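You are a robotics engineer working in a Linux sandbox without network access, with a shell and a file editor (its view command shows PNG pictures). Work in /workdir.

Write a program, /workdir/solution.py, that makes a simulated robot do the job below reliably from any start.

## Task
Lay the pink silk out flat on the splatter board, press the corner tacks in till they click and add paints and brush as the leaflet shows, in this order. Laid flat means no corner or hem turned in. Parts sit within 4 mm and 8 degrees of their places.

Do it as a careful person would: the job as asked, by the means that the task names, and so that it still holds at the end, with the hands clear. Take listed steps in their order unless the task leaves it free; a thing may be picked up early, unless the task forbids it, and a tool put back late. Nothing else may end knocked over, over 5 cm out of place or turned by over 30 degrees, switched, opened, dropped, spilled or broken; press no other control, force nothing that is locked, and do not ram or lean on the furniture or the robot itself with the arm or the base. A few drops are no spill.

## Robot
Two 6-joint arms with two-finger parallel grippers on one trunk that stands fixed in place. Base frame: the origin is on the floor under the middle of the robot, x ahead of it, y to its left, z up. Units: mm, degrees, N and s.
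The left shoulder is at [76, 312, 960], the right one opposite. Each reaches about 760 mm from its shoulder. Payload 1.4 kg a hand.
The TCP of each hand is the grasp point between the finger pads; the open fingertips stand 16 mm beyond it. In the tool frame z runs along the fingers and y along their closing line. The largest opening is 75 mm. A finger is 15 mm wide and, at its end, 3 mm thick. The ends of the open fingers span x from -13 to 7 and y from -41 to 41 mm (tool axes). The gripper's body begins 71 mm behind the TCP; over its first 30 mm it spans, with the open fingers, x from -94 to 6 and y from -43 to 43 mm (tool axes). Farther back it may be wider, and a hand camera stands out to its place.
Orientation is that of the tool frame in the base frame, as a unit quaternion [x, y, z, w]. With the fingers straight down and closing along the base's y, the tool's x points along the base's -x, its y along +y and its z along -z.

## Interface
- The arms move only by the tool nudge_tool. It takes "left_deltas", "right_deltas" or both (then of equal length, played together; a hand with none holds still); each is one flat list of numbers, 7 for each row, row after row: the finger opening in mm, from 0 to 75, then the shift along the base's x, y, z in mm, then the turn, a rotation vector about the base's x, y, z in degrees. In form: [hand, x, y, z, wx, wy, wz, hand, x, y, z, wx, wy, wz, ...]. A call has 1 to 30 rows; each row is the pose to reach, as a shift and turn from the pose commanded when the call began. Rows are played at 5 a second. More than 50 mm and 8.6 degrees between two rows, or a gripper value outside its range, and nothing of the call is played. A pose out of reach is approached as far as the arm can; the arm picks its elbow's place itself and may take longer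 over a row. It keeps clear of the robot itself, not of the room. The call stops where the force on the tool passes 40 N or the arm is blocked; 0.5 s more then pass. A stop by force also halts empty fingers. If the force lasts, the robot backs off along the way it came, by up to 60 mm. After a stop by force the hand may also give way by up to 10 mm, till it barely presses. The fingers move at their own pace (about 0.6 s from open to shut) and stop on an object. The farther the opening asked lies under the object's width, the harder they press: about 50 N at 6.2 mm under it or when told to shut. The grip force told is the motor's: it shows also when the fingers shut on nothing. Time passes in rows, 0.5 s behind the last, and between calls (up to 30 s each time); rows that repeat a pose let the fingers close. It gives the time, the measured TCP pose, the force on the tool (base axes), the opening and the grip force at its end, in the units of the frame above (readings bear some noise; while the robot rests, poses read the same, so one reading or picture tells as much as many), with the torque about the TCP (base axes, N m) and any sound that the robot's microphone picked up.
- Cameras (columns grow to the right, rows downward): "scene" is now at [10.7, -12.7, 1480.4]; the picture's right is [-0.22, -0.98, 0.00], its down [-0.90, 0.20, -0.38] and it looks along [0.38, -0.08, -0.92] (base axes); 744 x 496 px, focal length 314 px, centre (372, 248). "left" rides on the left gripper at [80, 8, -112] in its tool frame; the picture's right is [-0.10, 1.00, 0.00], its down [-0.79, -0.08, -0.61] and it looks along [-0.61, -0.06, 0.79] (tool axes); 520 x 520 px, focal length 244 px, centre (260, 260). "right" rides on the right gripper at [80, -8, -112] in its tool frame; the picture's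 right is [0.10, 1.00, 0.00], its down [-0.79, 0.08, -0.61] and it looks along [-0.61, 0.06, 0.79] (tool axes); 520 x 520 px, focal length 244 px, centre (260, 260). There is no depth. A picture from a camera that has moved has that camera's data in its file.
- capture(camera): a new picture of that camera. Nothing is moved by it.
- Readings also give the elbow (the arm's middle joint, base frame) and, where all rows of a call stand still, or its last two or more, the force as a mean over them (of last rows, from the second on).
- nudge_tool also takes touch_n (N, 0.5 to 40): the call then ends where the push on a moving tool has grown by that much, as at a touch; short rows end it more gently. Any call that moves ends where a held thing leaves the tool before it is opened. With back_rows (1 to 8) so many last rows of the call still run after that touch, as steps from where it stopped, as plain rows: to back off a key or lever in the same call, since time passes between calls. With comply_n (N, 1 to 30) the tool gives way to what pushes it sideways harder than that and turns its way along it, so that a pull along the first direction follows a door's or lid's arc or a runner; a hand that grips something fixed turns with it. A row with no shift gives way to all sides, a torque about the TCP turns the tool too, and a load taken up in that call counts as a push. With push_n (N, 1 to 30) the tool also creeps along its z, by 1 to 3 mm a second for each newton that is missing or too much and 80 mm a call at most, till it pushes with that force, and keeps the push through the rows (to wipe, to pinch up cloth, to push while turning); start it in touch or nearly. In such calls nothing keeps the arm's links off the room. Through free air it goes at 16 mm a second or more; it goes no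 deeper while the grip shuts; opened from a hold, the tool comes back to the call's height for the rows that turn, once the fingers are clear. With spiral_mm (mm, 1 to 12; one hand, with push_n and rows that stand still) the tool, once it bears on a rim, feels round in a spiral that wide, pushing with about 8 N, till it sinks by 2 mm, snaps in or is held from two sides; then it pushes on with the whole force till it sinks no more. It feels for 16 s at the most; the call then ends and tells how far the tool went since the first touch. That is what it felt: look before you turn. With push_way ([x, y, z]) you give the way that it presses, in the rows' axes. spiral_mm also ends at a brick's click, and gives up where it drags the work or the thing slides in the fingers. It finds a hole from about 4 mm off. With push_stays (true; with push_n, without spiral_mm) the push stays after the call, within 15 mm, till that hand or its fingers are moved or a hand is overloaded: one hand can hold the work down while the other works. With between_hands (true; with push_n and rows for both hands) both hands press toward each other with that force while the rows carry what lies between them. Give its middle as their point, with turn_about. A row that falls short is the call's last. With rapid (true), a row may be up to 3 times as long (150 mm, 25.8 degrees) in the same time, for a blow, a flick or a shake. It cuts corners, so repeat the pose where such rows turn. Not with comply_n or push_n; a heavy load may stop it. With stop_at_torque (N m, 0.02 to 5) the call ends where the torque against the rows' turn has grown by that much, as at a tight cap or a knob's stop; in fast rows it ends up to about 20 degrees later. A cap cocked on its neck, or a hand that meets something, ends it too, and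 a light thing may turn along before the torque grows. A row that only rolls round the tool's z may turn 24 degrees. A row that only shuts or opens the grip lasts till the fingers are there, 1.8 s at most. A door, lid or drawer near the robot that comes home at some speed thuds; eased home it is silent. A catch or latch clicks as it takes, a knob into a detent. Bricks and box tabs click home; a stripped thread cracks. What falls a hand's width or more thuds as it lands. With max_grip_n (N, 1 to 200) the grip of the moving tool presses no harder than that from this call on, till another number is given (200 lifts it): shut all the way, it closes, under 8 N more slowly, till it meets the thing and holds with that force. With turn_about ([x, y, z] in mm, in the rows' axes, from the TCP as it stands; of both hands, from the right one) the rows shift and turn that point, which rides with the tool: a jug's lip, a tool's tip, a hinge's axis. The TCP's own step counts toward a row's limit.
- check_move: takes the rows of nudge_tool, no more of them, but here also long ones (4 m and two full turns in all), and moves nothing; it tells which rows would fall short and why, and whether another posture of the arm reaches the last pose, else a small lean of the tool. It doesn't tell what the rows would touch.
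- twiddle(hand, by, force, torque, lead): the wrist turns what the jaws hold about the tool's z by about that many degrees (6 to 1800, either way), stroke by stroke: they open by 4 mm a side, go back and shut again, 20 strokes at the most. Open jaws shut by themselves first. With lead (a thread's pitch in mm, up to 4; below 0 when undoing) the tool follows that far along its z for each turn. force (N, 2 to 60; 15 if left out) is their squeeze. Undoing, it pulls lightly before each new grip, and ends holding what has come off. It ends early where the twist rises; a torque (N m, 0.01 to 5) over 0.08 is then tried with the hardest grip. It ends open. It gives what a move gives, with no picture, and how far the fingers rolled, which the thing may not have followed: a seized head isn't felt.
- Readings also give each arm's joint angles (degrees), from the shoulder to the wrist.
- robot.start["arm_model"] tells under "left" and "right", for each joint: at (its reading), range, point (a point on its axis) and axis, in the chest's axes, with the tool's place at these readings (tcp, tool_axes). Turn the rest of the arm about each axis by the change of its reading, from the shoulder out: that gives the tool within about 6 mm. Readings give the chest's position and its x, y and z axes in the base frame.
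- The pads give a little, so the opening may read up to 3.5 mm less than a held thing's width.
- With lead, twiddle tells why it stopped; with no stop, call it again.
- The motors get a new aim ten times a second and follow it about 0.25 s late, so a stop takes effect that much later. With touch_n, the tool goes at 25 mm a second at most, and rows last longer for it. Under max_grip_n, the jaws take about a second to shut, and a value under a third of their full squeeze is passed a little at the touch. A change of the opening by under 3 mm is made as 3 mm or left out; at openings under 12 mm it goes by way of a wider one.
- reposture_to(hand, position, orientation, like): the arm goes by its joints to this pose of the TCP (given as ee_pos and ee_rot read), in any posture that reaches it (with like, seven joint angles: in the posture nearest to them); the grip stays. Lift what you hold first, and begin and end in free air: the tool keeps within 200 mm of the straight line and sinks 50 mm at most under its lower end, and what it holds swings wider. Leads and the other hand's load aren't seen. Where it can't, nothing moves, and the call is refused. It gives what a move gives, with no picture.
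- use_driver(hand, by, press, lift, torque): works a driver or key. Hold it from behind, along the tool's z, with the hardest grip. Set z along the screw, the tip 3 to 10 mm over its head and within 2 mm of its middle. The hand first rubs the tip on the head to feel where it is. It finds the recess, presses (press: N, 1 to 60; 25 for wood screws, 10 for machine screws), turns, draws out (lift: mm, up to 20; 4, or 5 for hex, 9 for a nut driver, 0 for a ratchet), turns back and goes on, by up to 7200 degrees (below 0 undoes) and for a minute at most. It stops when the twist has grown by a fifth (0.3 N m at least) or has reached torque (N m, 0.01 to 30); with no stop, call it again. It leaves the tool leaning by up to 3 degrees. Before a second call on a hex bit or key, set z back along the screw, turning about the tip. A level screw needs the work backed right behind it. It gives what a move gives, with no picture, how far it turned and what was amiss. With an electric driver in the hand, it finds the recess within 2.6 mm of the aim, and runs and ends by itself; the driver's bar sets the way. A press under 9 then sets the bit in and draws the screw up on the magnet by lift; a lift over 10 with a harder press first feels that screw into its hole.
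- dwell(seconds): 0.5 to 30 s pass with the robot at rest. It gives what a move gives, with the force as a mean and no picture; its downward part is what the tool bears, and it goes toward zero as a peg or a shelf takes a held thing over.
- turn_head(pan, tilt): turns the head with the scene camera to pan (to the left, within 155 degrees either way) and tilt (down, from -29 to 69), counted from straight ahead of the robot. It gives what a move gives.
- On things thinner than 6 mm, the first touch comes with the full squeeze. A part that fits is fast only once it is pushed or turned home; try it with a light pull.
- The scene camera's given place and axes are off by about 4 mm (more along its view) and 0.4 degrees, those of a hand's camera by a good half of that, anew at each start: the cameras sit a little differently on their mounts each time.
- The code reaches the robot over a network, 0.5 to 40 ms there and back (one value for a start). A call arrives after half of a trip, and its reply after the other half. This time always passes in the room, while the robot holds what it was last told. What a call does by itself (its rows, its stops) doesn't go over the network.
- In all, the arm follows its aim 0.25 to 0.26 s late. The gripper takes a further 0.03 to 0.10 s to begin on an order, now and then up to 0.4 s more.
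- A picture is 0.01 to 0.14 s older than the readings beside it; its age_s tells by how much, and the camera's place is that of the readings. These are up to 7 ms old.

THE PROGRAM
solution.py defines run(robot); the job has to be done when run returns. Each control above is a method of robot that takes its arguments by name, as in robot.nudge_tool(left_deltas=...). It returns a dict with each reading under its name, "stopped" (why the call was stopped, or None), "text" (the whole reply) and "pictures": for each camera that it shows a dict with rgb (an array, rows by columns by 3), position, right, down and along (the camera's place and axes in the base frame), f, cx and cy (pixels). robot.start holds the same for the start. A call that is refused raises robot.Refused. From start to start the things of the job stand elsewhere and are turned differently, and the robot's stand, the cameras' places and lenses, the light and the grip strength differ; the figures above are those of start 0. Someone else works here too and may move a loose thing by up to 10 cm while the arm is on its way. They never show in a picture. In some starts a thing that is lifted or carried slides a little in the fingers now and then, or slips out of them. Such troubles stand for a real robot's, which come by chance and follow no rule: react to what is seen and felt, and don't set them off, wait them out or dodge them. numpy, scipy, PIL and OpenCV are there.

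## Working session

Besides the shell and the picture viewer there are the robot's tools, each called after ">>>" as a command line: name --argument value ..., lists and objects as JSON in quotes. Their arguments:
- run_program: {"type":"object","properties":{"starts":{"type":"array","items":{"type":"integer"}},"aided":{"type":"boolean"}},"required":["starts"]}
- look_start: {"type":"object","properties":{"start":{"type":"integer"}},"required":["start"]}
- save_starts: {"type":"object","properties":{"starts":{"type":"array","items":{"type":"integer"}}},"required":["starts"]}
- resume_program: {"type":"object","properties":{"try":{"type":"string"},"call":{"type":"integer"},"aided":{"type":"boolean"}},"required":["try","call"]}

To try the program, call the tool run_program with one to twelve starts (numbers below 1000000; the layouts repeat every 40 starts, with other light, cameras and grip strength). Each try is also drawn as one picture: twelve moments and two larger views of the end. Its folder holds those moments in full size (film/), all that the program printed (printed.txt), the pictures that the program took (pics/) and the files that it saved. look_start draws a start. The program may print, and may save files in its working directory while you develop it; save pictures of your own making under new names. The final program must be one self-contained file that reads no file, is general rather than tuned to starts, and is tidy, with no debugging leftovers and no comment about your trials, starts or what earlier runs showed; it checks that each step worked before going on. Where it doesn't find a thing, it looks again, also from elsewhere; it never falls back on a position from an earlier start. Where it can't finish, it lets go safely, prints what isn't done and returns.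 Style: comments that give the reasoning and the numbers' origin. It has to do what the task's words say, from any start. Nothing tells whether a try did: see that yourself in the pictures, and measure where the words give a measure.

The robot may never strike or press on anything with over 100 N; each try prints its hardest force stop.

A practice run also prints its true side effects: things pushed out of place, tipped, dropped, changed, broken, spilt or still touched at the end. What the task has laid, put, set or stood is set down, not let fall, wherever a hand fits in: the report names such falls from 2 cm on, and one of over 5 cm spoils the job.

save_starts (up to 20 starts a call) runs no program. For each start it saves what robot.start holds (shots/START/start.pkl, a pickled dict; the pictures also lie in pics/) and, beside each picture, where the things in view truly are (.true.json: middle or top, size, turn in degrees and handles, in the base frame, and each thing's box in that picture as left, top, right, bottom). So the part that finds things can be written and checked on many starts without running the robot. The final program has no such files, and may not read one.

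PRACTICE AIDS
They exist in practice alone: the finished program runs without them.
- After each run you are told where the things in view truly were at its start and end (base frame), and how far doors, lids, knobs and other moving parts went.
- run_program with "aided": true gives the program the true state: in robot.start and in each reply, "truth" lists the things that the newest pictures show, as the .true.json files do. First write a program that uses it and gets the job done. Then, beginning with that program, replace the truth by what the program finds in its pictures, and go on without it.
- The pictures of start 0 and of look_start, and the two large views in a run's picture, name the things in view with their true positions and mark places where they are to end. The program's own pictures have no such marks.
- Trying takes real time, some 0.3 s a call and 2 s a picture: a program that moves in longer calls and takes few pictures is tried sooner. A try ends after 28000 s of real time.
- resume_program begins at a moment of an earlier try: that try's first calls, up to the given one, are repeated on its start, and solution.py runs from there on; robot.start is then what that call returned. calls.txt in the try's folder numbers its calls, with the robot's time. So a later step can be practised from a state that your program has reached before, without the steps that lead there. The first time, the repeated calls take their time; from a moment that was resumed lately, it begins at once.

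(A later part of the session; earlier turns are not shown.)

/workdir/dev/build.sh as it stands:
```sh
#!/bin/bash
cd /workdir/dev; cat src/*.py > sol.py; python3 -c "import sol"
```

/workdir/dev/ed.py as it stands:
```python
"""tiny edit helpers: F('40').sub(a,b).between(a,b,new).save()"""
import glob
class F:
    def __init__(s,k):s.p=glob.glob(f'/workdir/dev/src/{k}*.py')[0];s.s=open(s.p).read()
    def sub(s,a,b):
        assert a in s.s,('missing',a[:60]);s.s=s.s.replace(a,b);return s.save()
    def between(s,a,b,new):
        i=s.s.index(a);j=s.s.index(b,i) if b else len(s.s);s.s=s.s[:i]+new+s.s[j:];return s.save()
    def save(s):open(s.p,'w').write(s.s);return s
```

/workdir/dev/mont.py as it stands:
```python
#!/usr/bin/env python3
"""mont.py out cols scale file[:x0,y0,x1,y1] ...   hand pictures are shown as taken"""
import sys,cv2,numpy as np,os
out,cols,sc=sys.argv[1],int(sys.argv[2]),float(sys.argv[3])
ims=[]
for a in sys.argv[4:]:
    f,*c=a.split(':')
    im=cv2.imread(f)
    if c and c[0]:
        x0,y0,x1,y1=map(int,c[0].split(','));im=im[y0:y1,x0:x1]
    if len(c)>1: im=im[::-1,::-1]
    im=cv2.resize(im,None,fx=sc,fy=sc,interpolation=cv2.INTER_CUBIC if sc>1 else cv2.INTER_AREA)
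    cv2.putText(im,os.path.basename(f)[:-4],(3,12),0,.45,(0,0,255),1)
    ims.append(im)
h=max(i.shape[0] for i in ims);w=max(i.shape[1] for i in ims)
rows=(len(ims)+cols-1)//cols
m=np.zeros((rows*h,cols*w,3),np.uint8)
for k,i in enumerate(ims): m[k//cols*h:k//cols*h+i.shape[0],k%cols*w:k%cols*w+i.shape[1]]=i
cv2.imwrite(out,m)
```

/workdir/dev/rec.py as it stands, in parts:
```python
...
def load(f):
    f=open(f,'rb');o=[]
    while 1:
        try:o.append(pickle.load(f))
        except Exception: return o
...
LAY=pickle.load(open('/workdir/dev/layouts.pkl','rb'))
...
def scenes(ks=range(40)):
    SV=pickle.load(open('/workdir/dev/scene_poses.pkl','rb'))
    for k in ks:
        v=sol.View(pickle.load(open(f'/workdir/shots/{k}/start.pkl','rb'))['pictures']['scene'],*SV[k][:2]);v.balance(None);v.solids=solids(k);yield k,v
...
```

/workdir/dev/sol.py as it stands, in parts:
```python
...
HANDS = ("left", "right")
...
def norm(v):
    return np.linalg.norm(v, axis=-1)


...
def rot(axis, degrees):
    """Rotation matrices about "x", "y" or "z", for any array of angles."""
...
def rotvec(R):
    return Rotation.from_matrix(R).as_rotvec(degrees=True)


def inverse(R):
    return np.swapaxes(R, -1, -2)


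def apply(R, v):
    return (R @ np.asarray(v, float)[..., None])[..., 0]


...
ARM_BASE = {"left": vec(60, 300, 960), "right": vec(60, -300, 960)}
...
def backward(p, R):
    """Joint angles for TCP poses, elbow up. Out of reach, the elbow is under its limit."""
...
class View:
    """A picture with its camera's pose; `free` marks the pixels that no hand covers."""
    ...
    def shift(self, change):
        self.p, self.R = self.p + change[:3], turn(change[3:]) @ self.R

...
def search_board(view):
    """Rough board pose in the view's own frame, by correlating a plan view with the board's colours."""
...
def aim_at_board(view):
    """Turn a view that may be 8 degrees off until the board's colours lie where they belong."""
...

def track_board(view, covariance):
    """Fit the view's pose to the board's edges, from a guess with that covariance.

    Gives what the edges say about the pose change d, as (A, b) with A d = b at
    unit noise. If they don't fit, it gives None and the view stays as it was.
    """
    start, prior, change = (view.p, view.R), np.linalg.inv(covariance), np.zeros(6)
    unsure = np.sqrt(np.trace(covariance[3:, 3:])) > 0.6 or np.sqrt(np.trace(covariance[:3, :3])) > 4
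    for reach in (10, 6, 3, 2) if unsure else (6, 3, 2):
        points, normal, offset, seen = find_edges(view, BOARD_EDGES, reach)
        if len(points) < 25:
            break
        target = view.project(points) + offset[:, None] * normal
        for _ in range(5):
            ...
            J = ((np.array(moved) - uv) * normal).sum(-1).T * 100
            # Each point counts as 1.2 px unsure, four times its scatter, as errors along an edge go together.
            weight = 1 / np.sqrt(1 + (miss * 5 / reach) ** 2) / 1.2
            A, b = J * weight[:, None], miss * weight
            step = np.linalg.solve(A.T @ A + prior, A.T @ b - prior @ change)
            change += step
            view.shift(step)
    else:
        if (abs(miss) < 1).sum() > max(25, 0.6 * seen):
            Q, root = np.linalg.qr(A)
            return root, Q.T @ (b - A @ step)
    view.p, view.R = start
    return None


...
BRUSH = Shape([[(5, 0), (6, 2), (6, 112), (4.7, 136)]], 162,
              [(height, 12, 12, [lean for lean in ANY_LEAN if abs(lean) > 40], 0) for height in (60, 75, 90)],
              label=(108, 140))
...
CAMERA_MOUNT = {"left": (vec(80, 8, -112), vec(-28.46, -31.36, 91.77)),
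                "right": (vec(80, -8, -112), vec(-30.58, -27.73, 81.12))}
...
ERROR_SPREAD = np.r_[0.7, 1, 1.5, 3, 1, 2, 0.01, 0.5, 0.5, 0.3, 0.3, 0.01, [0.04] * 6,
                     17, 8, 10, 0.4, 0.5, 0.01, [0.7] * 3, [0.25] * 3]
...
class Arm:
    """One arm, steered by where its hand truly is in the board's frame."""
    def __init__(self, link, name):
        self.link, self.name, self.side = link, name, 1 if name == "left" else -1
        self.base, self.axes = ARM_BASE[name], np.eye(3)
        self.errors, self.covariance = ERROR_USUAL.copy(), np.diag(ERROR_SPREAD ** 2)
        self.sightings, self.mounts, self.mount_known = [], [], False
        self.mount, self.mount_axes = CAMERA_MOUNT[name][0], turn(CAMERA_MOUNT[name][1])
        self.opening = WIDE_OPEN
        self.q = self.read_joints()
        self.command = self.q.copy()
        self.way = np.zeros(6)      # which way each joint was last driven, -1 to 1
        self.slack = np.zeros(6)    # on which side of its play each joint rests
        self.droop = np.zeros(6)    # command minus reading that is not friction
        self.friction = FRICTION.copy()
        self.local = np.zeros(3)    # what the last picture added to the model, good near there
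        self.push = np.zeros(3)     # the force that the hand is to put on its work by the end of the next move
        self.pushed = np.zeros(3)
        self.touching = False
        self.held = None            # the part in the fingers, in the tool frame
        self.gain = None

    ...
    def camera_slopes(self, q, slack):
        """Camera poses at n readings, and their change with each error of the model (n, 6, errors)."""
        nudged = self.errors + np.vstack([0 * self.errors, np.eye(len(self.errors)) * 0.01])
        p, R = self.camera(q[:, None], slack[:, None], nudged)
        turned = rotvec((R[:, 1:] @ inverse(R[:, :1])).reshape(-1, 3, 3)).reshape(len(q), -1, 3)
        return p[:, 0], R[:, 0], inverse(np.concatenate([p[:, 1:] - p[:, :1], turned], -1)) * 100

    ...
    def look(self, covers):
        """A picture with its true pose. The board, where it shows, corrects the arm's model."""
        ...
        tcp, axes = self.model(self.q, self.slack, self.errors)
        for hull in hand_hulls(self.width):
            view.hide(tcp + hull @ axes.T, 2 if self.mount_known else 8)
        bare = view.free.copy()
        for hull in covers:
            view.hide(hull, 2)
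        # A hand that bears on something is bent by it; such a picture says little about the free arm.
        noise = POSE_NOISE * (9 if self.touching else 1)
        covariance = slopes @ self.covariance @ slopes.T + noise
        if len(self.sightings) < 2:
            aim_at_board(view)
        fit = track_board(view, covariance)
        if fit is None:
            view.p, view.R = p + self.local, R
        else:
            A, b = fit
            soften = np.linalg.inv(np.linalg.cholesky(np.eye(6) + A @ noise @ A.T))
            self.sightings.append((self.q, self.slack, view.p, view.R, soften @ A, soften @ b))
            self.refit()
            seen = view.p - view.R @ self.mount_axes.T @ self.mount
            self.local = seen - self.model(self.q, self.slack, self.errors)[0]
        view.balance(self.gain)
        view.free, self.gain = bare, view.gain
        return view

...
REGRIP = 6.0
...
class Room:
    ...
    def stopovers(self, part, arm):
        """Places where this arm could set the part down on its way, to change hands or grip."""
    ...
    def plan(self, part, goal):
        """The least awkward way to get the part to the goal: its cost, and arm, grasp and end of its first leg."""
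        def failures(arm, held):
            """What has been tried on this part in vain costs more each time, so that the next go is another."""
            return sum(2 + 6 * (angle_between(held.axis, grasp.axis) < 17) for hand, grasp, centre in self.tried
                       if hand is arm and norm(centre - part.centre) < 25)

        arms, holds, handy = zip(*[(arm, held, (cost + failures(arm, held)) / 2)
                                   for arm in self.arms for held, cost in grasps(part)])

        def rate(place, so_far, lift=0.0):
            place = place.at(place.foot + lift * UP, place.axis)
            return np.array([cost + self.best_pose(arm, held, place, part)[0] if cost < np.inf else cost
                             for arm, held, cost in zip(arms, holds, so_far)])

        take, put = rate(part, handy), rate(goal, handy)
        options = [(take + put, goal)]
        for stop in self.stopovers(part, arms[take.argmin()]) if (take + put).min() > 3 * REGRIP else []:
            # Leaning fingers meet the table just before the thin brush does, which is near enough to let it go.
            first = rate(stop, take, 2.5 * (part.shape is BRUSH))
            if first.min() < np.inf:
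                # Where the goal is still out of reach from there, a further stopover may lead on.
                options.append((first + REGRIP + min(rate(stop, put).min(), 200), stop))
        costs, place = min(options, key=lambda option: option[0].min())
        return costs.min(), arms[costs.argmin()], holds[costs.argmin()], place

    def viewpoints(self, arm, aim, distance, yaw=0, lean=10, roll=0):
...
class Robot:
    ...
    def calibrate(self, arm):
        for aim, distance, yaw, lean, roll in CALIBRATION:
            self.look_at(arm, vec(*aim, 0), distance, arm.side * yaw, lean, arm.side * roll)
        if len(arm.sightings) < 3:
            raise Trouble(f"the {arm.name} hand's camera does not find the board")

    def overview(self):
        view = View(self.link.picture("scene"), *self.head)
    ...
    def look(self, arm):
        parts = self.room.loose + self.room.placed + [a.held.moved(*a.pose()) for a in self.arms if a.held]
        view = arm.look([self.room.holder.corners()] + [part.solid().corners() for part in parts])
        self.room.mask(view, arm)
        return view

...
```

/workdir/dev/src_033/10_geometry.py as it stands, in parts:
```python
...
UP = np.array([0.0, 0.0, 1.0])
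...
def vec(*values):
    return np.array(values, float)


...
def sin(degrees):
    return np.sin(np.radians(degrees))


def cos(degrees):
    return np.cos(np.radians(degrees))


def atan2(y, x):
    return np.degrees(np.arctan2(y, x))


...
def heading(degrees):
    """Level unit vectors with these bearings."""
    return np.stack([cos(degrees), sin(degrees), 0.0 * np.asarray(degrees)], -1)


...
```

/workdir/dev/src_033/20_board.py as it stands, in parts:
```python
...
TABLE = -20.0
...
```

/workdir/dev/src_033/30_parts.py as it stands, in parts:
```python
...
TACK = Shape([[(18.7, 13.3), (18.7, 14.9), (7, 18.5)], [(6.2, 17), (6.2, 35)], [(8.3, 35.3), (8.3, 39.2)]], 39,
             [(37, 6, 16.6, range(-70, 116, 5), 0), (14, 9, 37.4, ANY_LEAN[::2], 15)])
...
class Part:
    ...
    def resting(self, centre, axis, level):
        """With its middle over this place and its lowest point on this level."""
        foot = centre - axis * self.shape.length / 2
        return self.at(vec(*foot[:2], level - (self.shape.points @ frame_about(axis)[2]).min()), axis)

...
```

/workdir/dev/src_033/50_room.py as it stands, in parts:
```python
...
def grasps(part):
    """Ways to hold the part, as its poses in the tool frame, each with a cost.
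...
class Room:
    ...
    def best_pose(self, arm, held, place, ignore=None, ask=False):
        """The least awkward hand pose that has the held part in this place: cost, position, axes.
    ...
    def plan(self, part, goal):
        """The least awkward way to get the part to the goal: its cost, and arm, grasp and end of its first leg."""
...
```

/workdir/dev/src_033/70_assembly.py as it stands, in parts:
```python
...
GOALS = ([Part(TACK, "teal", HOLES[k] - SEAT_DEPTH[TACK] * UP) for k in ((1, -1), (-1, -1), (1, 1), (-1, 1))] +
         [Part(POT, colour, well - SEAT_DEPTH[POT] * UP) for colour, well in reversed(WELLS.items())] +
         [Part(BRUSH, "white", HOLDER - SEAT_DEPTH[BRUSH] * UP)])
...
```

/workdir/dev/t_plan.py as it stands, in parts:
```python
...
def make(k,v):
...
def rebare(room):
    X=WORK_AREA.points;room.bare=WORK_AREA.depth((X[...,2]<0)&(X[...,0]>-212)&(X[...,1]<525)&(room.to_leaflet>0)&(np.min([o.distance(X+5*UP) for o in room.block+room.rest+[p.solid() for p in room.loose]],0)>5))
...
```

```bash
cd /workdir && python3 dev/mont.py v/a.png 3 1 runs/033_start252/pics/{006_scene.png:0,0,520,496,} 2>/dev/null; python3 dev/mont.py v/a.png 3 1.2 runs/033_start252/pics/006_scene.png:0,0,520,496 runs/033_start252/pics/774_scene.png:0,0,520,496 runs/033_start252/pics/759_left.png runs/033_start252/pics/761_left.png runs/033_start252/pics/776_left.png runs/033_start252/pics/778_left.png; python3 - <<'E'
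import sys;sys.path.insert(0,'dev')
import rec
for k in (12,35):
    B,T=rec.LAY[k];print(k,B)
    for t in T:
        if 'centre' in t:print('  ',t['name'],t['centre'],t.get('tilt'),t.get('yaw'),t.get('size'))
E
```

```text
12 [ 500. -140.  760.]
   pink silk [463.0, -441.0, 757.0] None None None
   red paint pot [622.0, 306.0, 760.0] 0 94.0 [36.0, 36.0, 40.0]
   blue paint pot [316.0, 121.0, 760.0] 0 -34.0 [36.0, 36.0, 40.0]
   black paint pot [433.0, 365.0, 760.0] 0 91.0 [36.0, 36.0, 40.0]
   yellow paint pot [567.0, 237.0, 760.0] 0 38.0 [36.0, 36.0, 40.0]
   white splatter brush [494.0, 309.0, 754.0] 90 -82.0 [12.0, 12.0, 162.0]
   silk tack [337.0, 248.0, 759.0] 0 -42.0 [38.0, 38.0, 39.0]
   silk tack [370.0, 326.0, 759.0] 0 2.0 [38.0, 38.0, 39.0]
   silk tack [480.0, 145.0, 757.0] 38 155.0 [38.0, 38.0, 39.0]
   silk tack [618.0, 158.0, 759.0] 0 106.0 [38.0, 38.0, 39.0]
   brush rest [488.0, 309.0, 747.0] 0 -82.0 [32.0, 100.0, 14.0]
   tack block [442.0, 209.0, 749.0] 0 -83.0 [110.0, 110.0, 18.0]
35 [350. -40. 760.]
   pink silk [313.0, -341.0, 757.0] None None None
   red paint pot [375.0, 296.0, 760.0] 0 99.0 [36.0, 36.0, 40.0]
   blue paint pot [524.0, 359.0, 760.0] 0 -112.0 [36.0, 36.0, 40.0]
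   black paint pot [180.0, 433.0, 760.0] 0 143.0 [36.0, 36.0, 40.0]
   yellow paint pot [461.0, 272.0, 760.0] 0 -41.0 [36.0, 36.0, 40.0]
   white splatter brush [432.0, 416.0, 754.0] 90 -95.0 [12.0, 12.0, 162.0]
   silk tack [332.0, 221.0, 759.0] 0 -142.0 [38.0, 38.0, 39.0]
   silk tack [335.0, 365.0, 759.0] 0 1.0 [38.0, 38.0, 39.0]
   silk tack [184.0, 204.0, 758.0] 44 -93.0 [38.0, 38.0, 39.0]
   silk tack [258.0, 429.0, 759.0] 0 -44.0 [38.0, 38.0, 39.0]
   tack block [240.0, 305.0, 749.0] 0 -90.0 [110.0, 110.0, 18.0]
   brush rest [426.0, 417.0, 747.0] 0 -95.0 [32.0, 100.0, 14.0]
```

View /workdir/v/a.png

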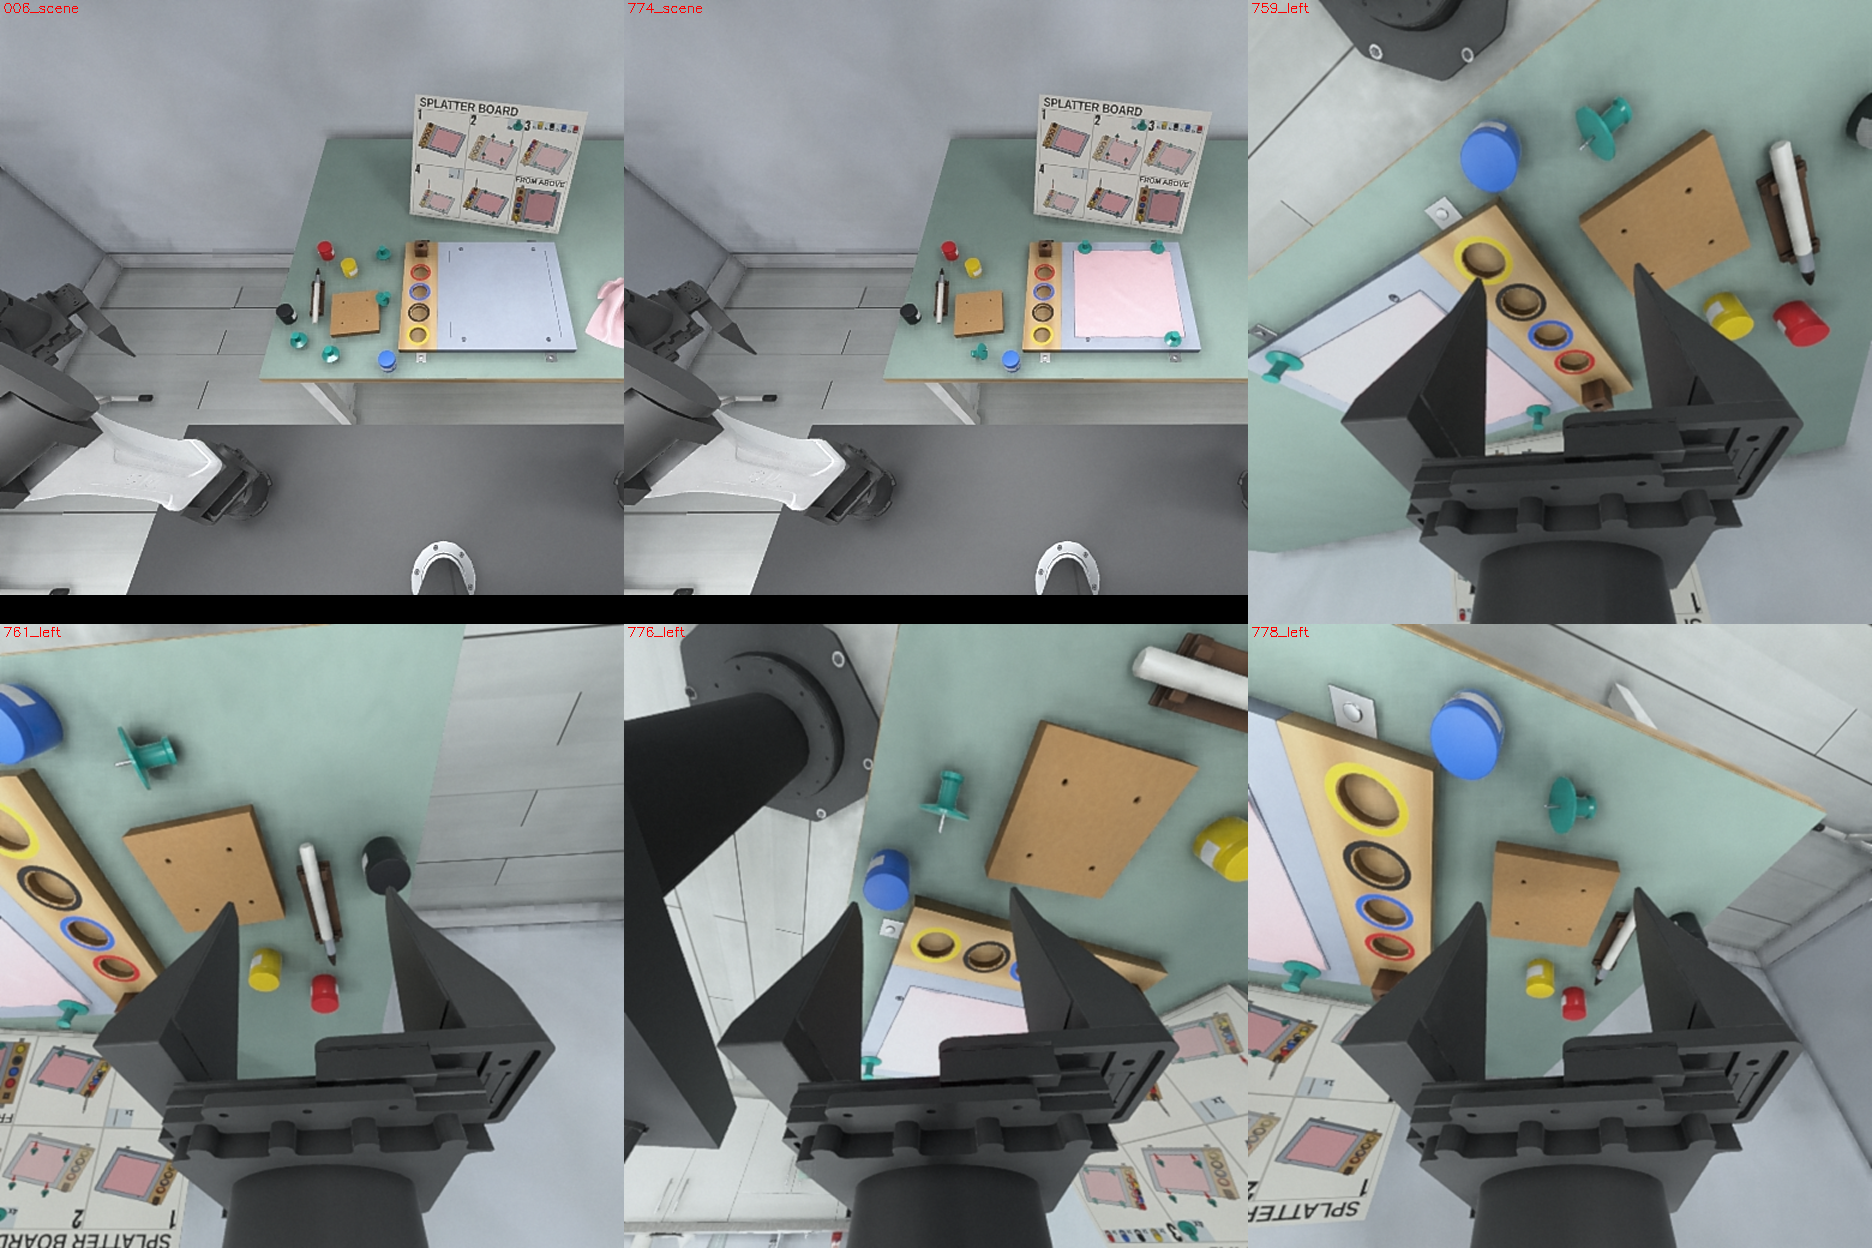

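```bash
cd /workdir && cat > dev/t_252.py <<'E'
from t_plan import *
for k,v in rec.scenes([12]):
    room=make(k,v)
    room.loose=[p for p in room.loose if p.shape is not TACK];room.placed=GOALS[:3]
    for way in (70,80,90,100,110,120):
        ax=sin(113)*heading(way)+cos(113)*UP
        part=Part(TACK,'teal',0*UP).resting(vec(-159,332,0),ax,TABLE);room.loose.append(part);rebare(room)
        t0=time.time();c,arm,held,to=room.plan(part,GOALS[3])
        print(way,c,arm.name,atan2(-held.axis[0],-held.axis[2]),held.girth,to.centre,to.axis,time.time()-t0)
        for a in room.arms:
            print('  ',a.name,[(int(atan2(-h.axis[0],-h.axis[2]).round()),int(h.girth),int(c)) for h,_ in grasps(part) if (c:=room.best_pose(a,h,part,part)[0])<np.inf])
        room.loose.remove(part)
E
cd dev && python3 t_252.py; cd ..; grep -c . runs/033_start252/calls.txt; ls runs/033_start252/pics | grep scene | tr '\n' ' '
```

```text
70 inf left -70.0 16.6 [-131.   95.    9.] [0. 0. 1.] 1.1927375793457031
   left [(-135, 37, 4), (-125, 37, 3), (-115, 37, 2), (-105, 37, 3), (-95, 37, 3), (-85, 37, 3), (-75, 37, 4), (-65, 37, 5), (75, 37, 9), (85, 37, 5), (95, 37, 4), (105, 37, 3), (115, 37, 3), (125, 37, 3), (135, 37, 4)]
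   right [(135, 37, 2)]
80 inf left -70.0 16.6 [-131.   95.    9.] [0. 0. 1.] 1.2099387645721436
   left [(-135, 37, 9), (-125, 37, 3), (-115, 37, 3), (-105, 37, 3), (-95, 37, 3), (-85, 37, 3), (-75, 37, 4), (-65, 37, 4), (75, 37, 10), (85, 37, 5), (95, 37, 4), (105, 37, 4), (115, 37, 4), (125, 37, 4), (135, 37, 4)]
   right [(125, 37, 54), (135, 37, 2)]
90 inf left -70.0 16.6 [-131.   95.    9.] [0. 0. 1.] 1.2647008895874023
   left [(110, 16, 157), (115, 16, 150), (-135, 37, 41), (-125, 37, 5), (-115, 37, 3), (-105, 37, 3), (-95, 37, 3), (-85, 37, 3), (-75, 37, 3), (-65, 37, 4), (75, 37, 6), (85, 37, 4), (95, 37, 4), (105, 37, 4), (115, 37, 4), (125, 37, 5), (135, 37, 6)]
   right [(125, 37, 46), (135, 37, 3)]
100 inf left -70.0 16.6 [-131.   95.    9.] [0. 0. 1.] 1.3017187118530273
   left [(-135, 37, 91), (-125, 37, 5), (-115, 37, 3), (-105, 37, 3), (-95, 37, 3), (-85, 37, 3), (-75, 37, 3), (-65, 37, 4), (65, 37, 111), (75, 37, 5), (85, 37, 4), (95, 37, 4), (105, 37, 5), (115, 37, 6), (125, 37, 7), (135, 37, 146)]
   right [(115, 37, 129), (125, 37, 4), (135, 37, 3)]
110 24.881282549674058 left -65.0 37.4 [-156.   456.    -1.2] [-0.4 -0.7  0.6] 3.2538280487060547
   left [(-135, 37, 100), (-125, 37, 7), (-115, 37, 4), (-105, 37, 3), (-95, 37, 3), (-85, 37, 3), (-75, 37, 3), (-65, 37, 4), (65, 37, 50), (75, 37, 5), (85, 37, 6), (95, 37, 6), (105, 37, 48), (115, 37, 9), (125, 37, 162)]
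   right [(115, 37, 60), (125, 37, 3), (135, 37, 3)]
120 99.26157141589772 right 105.00000000000001 37.4 [ -60.  -228.    -1.1] [0.8 0.  0.6] 2.4805867671966553
   left [(-135, 37, 50), (-125, 37, 8), (-115, 37, 5), (-105, 37, 3), (-95, 37, 3), (-85, 37, 3), (-75, 37, 3), (-65, 37, 4), (75, 37, 95), (85, 37, 160), (95, 37, 129), (105, 37, 142)]
   right [(-135, 37, 63), (-125, 37, 16), (-115, 37, 16), (-105, 37, 9), (-95, 37, 92), (105, 37, 79), (115, 37, 30), (125, 37, 3), (135, 37, 4)]
728
000_scene.json 000_scene.png 005_scene.json 005_scene.png 006_scene.json 006_scene.png 041_scene.json 041_scene.png 068_scene.json 068_scene.png 084_scene.json 084_scene.png 102_scene.json 102_scene.png 120_scene.json 120_scene.png 135_scene.json 135_scene.png 152_scene.json 152_scene.png 170_scene.json 170_scene.png 190_scene.json 190_scene.png 209_scene.json 209_scene.png 228_scene.json 228_scene.png 247_scene.json 247_scene.png 264_scene.json 264_scene.png 282_scene.json 282_scene.png 297_scene.json 297_scene.png 298_scene.json 298_scene.png 311_scene.json 311_scene.png 330_scene.json 330_scene.png 358_scene.json 358_scene.png 518_scene.json 518_scene.png 545_scene.json 545_scene.png 551_scene.json 551_scene.png 578_scene.json 578_scene.png 584_scene.json 584_scene.png 611_scene.json 611_scene.png 617_scene.json 617_scene.png 644_scene.json 644_scene.png 650_scene.json 650_scene.png 677_scene.json 677_scene.png 683_scene.json 683_scene.png 710_scene.json 710_scene.png 716_scene.json 716_scene.png 742_scene.json 742_scene.png 748_scene.json 748_scene.png 774_scene.json 774_scene.png 
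```

View /workdir/runs/033_start252/film.png

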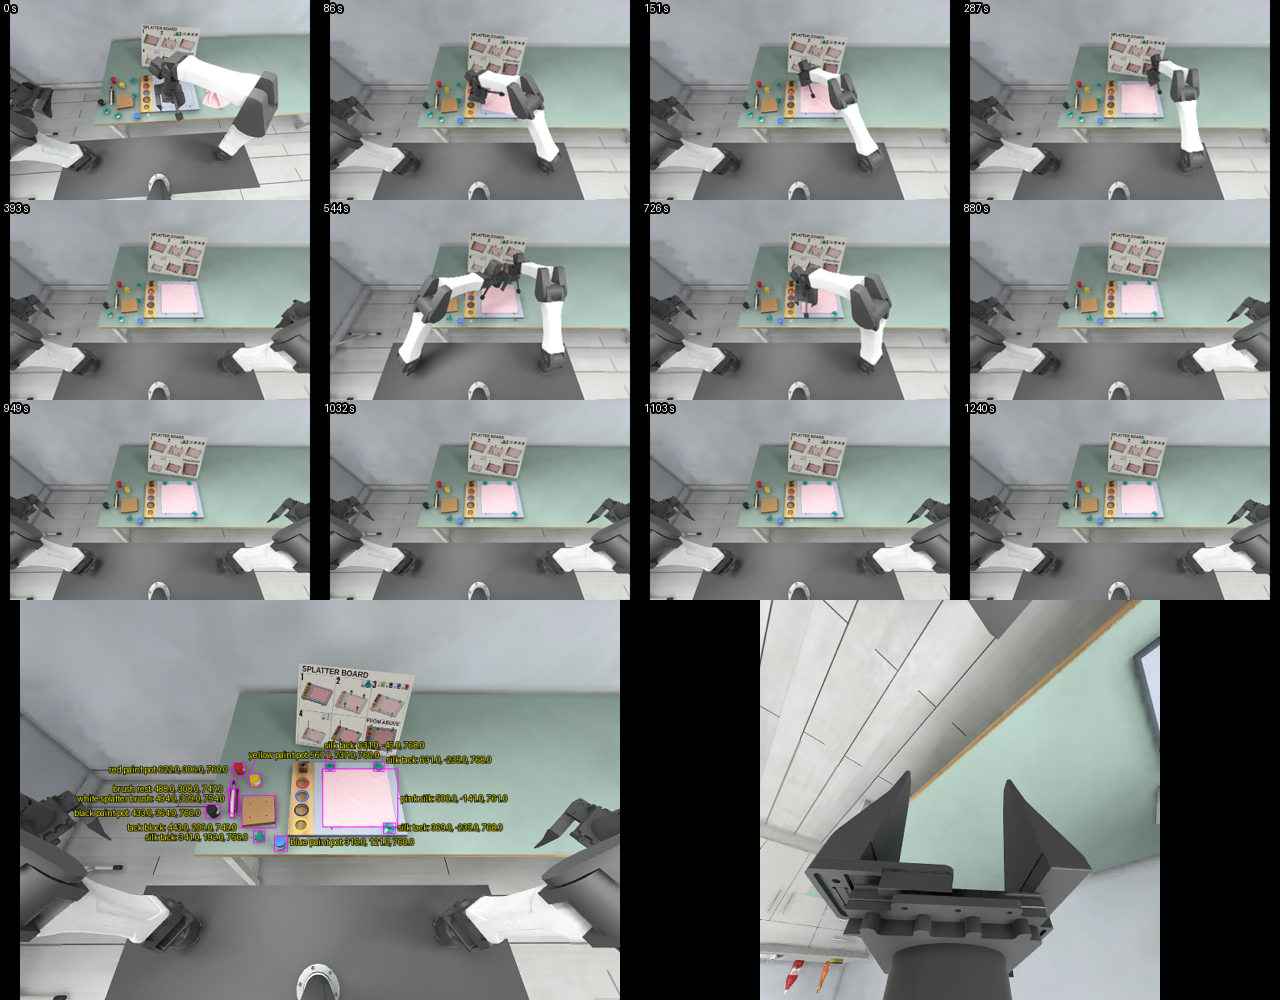

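```bash
cd /workdir/dev && python3 - <<'E'
from ed import F
F('20').sub('''def track_board(view, covariance):
    """Fit the view's pose to the board's edges, from a guess with that covariance.

    Gives what the edges say about the pose change d, as (A, b) with A d = b at
    unit noise. If they don't fit, it gives None and the view stays as it was.
    """''','''def track_board(view, covariance):
    """Fit the view's pose to the board's edges, from a guess with that covariance.

    Gives what the edges say about the pose change d, as A and b with A d = b at unit noise,
    and how many of their points fit. If too few do, it gives None and the view stays as it was.
    """''').sub('''        if (abs(miss) < 1).sum() > max(25, 0.6 * seen):
            Q, root = np.linalg.qr(A)
            return root, Q.T @ (b - A @ step)
    view.p, view.R = start
    return None
''','''        fitting = (abs(miss) < 1).sum()
        if fitting > max(25, 0.6 * seen):
            Q, root = np.linalg.qr(A)
            return root, Q.T @ (b - A @ step), fitting
    view.p, view.R = start
    return None


def seek_board(view, covariance):
    """The same for a view that is degrees off. Most edges also fit some wrong pose, so several guesses compete."""
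    aimed = copy(view)
    aim_at_board(aimed)
    guesses, best = [copy(view), aimed], None
    for change in np.vstack([np.eye(6)[3:], -np.eye(6)[3:]]) * 2.5:  # about as far as the edges are sought
        guesses.append(copy(aimed))
        guesses[-1].shift(change)
    for guess in guesses:
        fit = track_board(guess, covariance)
        if fit and (not best or fit[2] > best[2]):
            best, view.p, view.R = fit, guess.p, guess.R
    return best
''')
F('40').sub('''        covariance = slopes @ self.covariance @ slopes.T + noise
        if len(self.sightings) < 2:
            aim_at_board(view)
        fit = track_board(view, covariance)
''','''        if self.calibrated:
            fit = track_board(view, slopes @ self.covariance @ slopes.T + noise)
        else:
            # The first pictures are each fitted for themselves, so that one bad fit can be outvoted.
            fit = seek_board(view, slopes * ERROR_SPREAD ** 2 @ slopes.T + noise)
''').sub("            A, b = fit\n","            A, b, _ = fit\n").sub("        self.sightings, self.mounts, self.mount_known = [], [], False\n","        self.sightings, self.calibrated = [], False\n        self.mounts, self.mount_known = [], False\n")
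F('55').sub('''does not find the board")
''','''does not find the board")
        arm.calibrated = True
''')
F('50').sub('''        take, put = rate(part, handy), rate(goal, handy)
        options = [(take + put, goal)]
        for stop in self.stopovers(part, arms[take.argmin()]) if (take + put).min() > 3 * REGRIP else []:
            # Leaning fingers meet the table just before the thin brush does, which is near enough to let it go.
            first = rate(stop, take, 2.5 * (part.shape is BRUSH))
            if first.min() < np.inf:
                # Where the goal is still out of reach from there, a further stopover may lead on.
                options.append((first + REGRIP + min(rate(stop, put).min(), 200), stop))
''','''        take, put = rate(part, handy), rate(goal, handy)
        options = [(take + put, goal)]
        for hand in self.arms if (take + put).min() > 3 * REGRIP else []:
            own = np.where([arm is hand for arm in arms], take, np.inf)
            for stop in self.stopovers(part, hand) if own.min() < np.inf else []:
                # Leaning fingers meet the table just before the thin brush does, which is near enough to let it go.
                first = rate(stop, own, 2.5 * (part.shape is BRUSH))
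                if first.min() < np.inf:
                    # Where the goal is still out of reach from there, a further stopover may lead on.
                    options.append((first + REGRIP + min(rate(stop, put).min(), 200), stop))
''')
E
./build.sh; python3 t_252.py | grep -v '^  '
cat > t_cal2.py <<'E'
"""replay the calibration pictures of runs through Arm.look"""
import sys,json,glob,cv2,numpy as np,time
sys.path.insert(0,'/workdir/dev')
import sol,rec
from sol import *
def pic(f):
    p=json.load(open(f[:-4]+'.json'));p['rgb']=cv2.imread(f)[...,::-1].copy();return p
class L: pass
for d in sorted(sum([glob.glob('/workdir/runs/'+a) for a in sys.argv[1:]],[])):
    sc=sorted(glob.glob(d+'/pics/00[3-9]_scene.png'))
    if not sc:continue
    view=View(pic(sc[0]));p,R=view.p,view.R
    o,ax=search_board(view);view.p,view.R=ax.T@(p-o),ax.T@R
    if not track_board(view,np.diag([40,40,30,.3,.3,4.])**2):print(d,'no board');continue
    axes=rot('z',rotvec(view.R@R.T)[2]);s=''
    for hand in HANDS:
        l=L();l.reply={hand+'_gripper_width':74.9};Arm.read_joints=lambda s:np.zeros(6)
        arm=Arm(l,hand);arm.base=view.p+axes@(ARM_BASE[hand]-p);arm.axes=axes
        for f in sorted(glob.glob(d+f'/pics/0[0-4]?_{hand}.png'))[1:7]:
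            P=pic(f);v=View(P);Rt=v.R@arm.mount_axes.T
            arm.q=backward(v.p-Rt@CAMERA_MOUNT[hand][0]-ARM_BASE[hand],Rt);l.picture=lambda c:P
            arm.look([])
        if arm.sightings:
            q,slack,sp,sR,A,b=(np.array(c) for c in zip(*arm.sightings));cp,cR,_=arm.camera_slopes(q,slack)
            s+=f' {hand[0]} {norm(b-apply(A,np.hstack([cp-sp,rotvec(cR@inverse(sR))]))).round(1)}'
    print(d[-12:],s,flush=True)
E
(python3 t_cal2.py '033*' '032*' '031*' > /tmp/c1.txt & python3 t_cal2.py '028*' '027*' '026*' > /tmp/c2.txt; wait); cat /tmp/c1.txt /tmp/c2.txt
```

```text
70 24.897628863342476 left 105.00000000000001 37.4 [-156.   456.    -1.2] [ 0.4 -0.7  0.6] 3.0867574214935303
80 24.946321746607932 left 95.0 37.4 [-156.   456.    -1.2] [ 0.4 -0.7  0.6] 3.1929235458374023
90 25.03875950024539 left -85.0 37.4 [-156.   456.    -1.2] [ 0.4 -0.7  0.6] 3.246368885040283
100 24.783924204894912 left 75.0 37.4 [-156.   456.    -1.1] [0.8 0.  0.6] 3.2156357765197754
110 24.881282549674058 left -65.0 37.4 [-156.   456.    -1.2] [-0.4 -0.7  0.6] 3.629384756088257
120 24.99673865219273 left -65.0 37.4 [-156.   456.    -1.2] [-0.4 -0.7  0.6] 4.7623817920684814
/031_start48  l [1.1 1.3 1.6 2.  0.9 1.1] r [0.8 1.  1.7 0.7 1.4 0.7]
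/031_start50  l [1.  1.3 1.4 1.4 0.9 1.2] r [1.  0.5 1.8 1.  1.9 0.9]
/031_start54  l [1.2 1.5 1.8 1.1 1.3 0.8] r [1.  0.6 1.3 1.4 1.  0.9]
/031_start62  l [1.2 1.6 1.7 1.2 1.1 1.6] r [0.7 1.  2.3 0.7 1.5 0.6]
/031_start63  l [0.5 1.2 2.  1.  1.  1. ] r [0.5 0.9 1.9 1.3 1.1 0.7]
/031_start69  l [0.6 1.7 1.3 2.1 0.9 1.5] r [0.7 1.  1.5 0.9 1.8 1.9]
/031_start73  l [0.8 1.6 1.6 1.6 0.8 1.1] r [1.4 1.2 2.  0.9 1.4 1.3]
/031_start75  l [1.2 1.1 1.6 1.8 1.  1. ] r [0.6 1.1 1.2 0.4 1.6 1.3]
032_start108  l [1.5 1.1 1.7 1.9 1.  1.1] r [0.4 1.4 2.6 1.4 1.9 2.4]
/032_start84  l [0.7 1.4 1.9 1.3 1.6 0.7] r [0.9 0.5 1.2 1.3 1.1 0.6]
/032_start99  l [1.3 1.5 1.5 2.  1.2 0.9] r [1.  0.6 1.9 0.8 1.8 0.7]
033_start240  l [1.1 2.5 2.  1.5 1.3 1. ] r [1.  1.  1.7 1.2 1.6 2.2]
033_start241  l [1.  1.4 1.5 0.7 1.2 0.9] r [0.7 1.4 1.8 1.3 1.4 1.9]
033_start242  l [1.1 1.5 1.7 1.5 0.9 0.9] r [0.9 1.2 1.5 0.7 1.  0.4]
033_start243  l [1.6 1.  1.8 1.9 1.6 1.1] r [0.8 1.  1.7 1.  0.6 1. ]
033_start246  l [1.7 1.4 1.4 2.  0.8 1. ] r [0.7 0.7 2.2 0.6 1.5 0.6]
033_start247  l [0.9 1.4 1.8 2.1 1.  1.1] r [2.3 2.  2.5 2.5 2.2 3.1]
033_start249  l [0.8 1.2 1.6 1.9 0.8 1.2] r [0.7 0.7 2.3 0.7 2.  0.7]
033_start251  l [1.1 1.3 2.3 1.9 1.5 1.2] r [0.5 1.2 1.3 1.1 1.6 1.9]
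033_start252  l [0.7 1.1 1.9 1.2 1.  1. ] r [0.4 0.7 1.5 1.1 2.1 1.6]
033_start253  l [0.6 0.6 1.4 0.9 0.9 1. ]
/026_start17  l [1.3 1.  1.6 1.5 0.8 0.8] r [0.7 1.  2.3 0.7 1.7 0.5]
/026_start22  l [0.8 0.6 1.6 1.4 0.9 1.1] r [0.6 0.9 2.6 0.5 1.4 0.4]
/026_start30  l [0.9 1.2 2.  2.8 1.2 1.1] r [1.5 1.3 2.3 1.  1.5 2.3]
/026_start33  l [0.8 1.5 1.5 1.4 1.1 0.9] r [0.7 0.7 1.8 0.7 1.6 0.5]
s/026_start5  l [1.  0.9 1.8 2.8 1.4 0.9] r [1.2 1.1 1.7 0.9 1.2 1.8]
s/026_start8  l [1.  1.4 1.6 1.4 0.8 1.2] r [0.8 1.  1.6 0.6 1.8 0.5]
```

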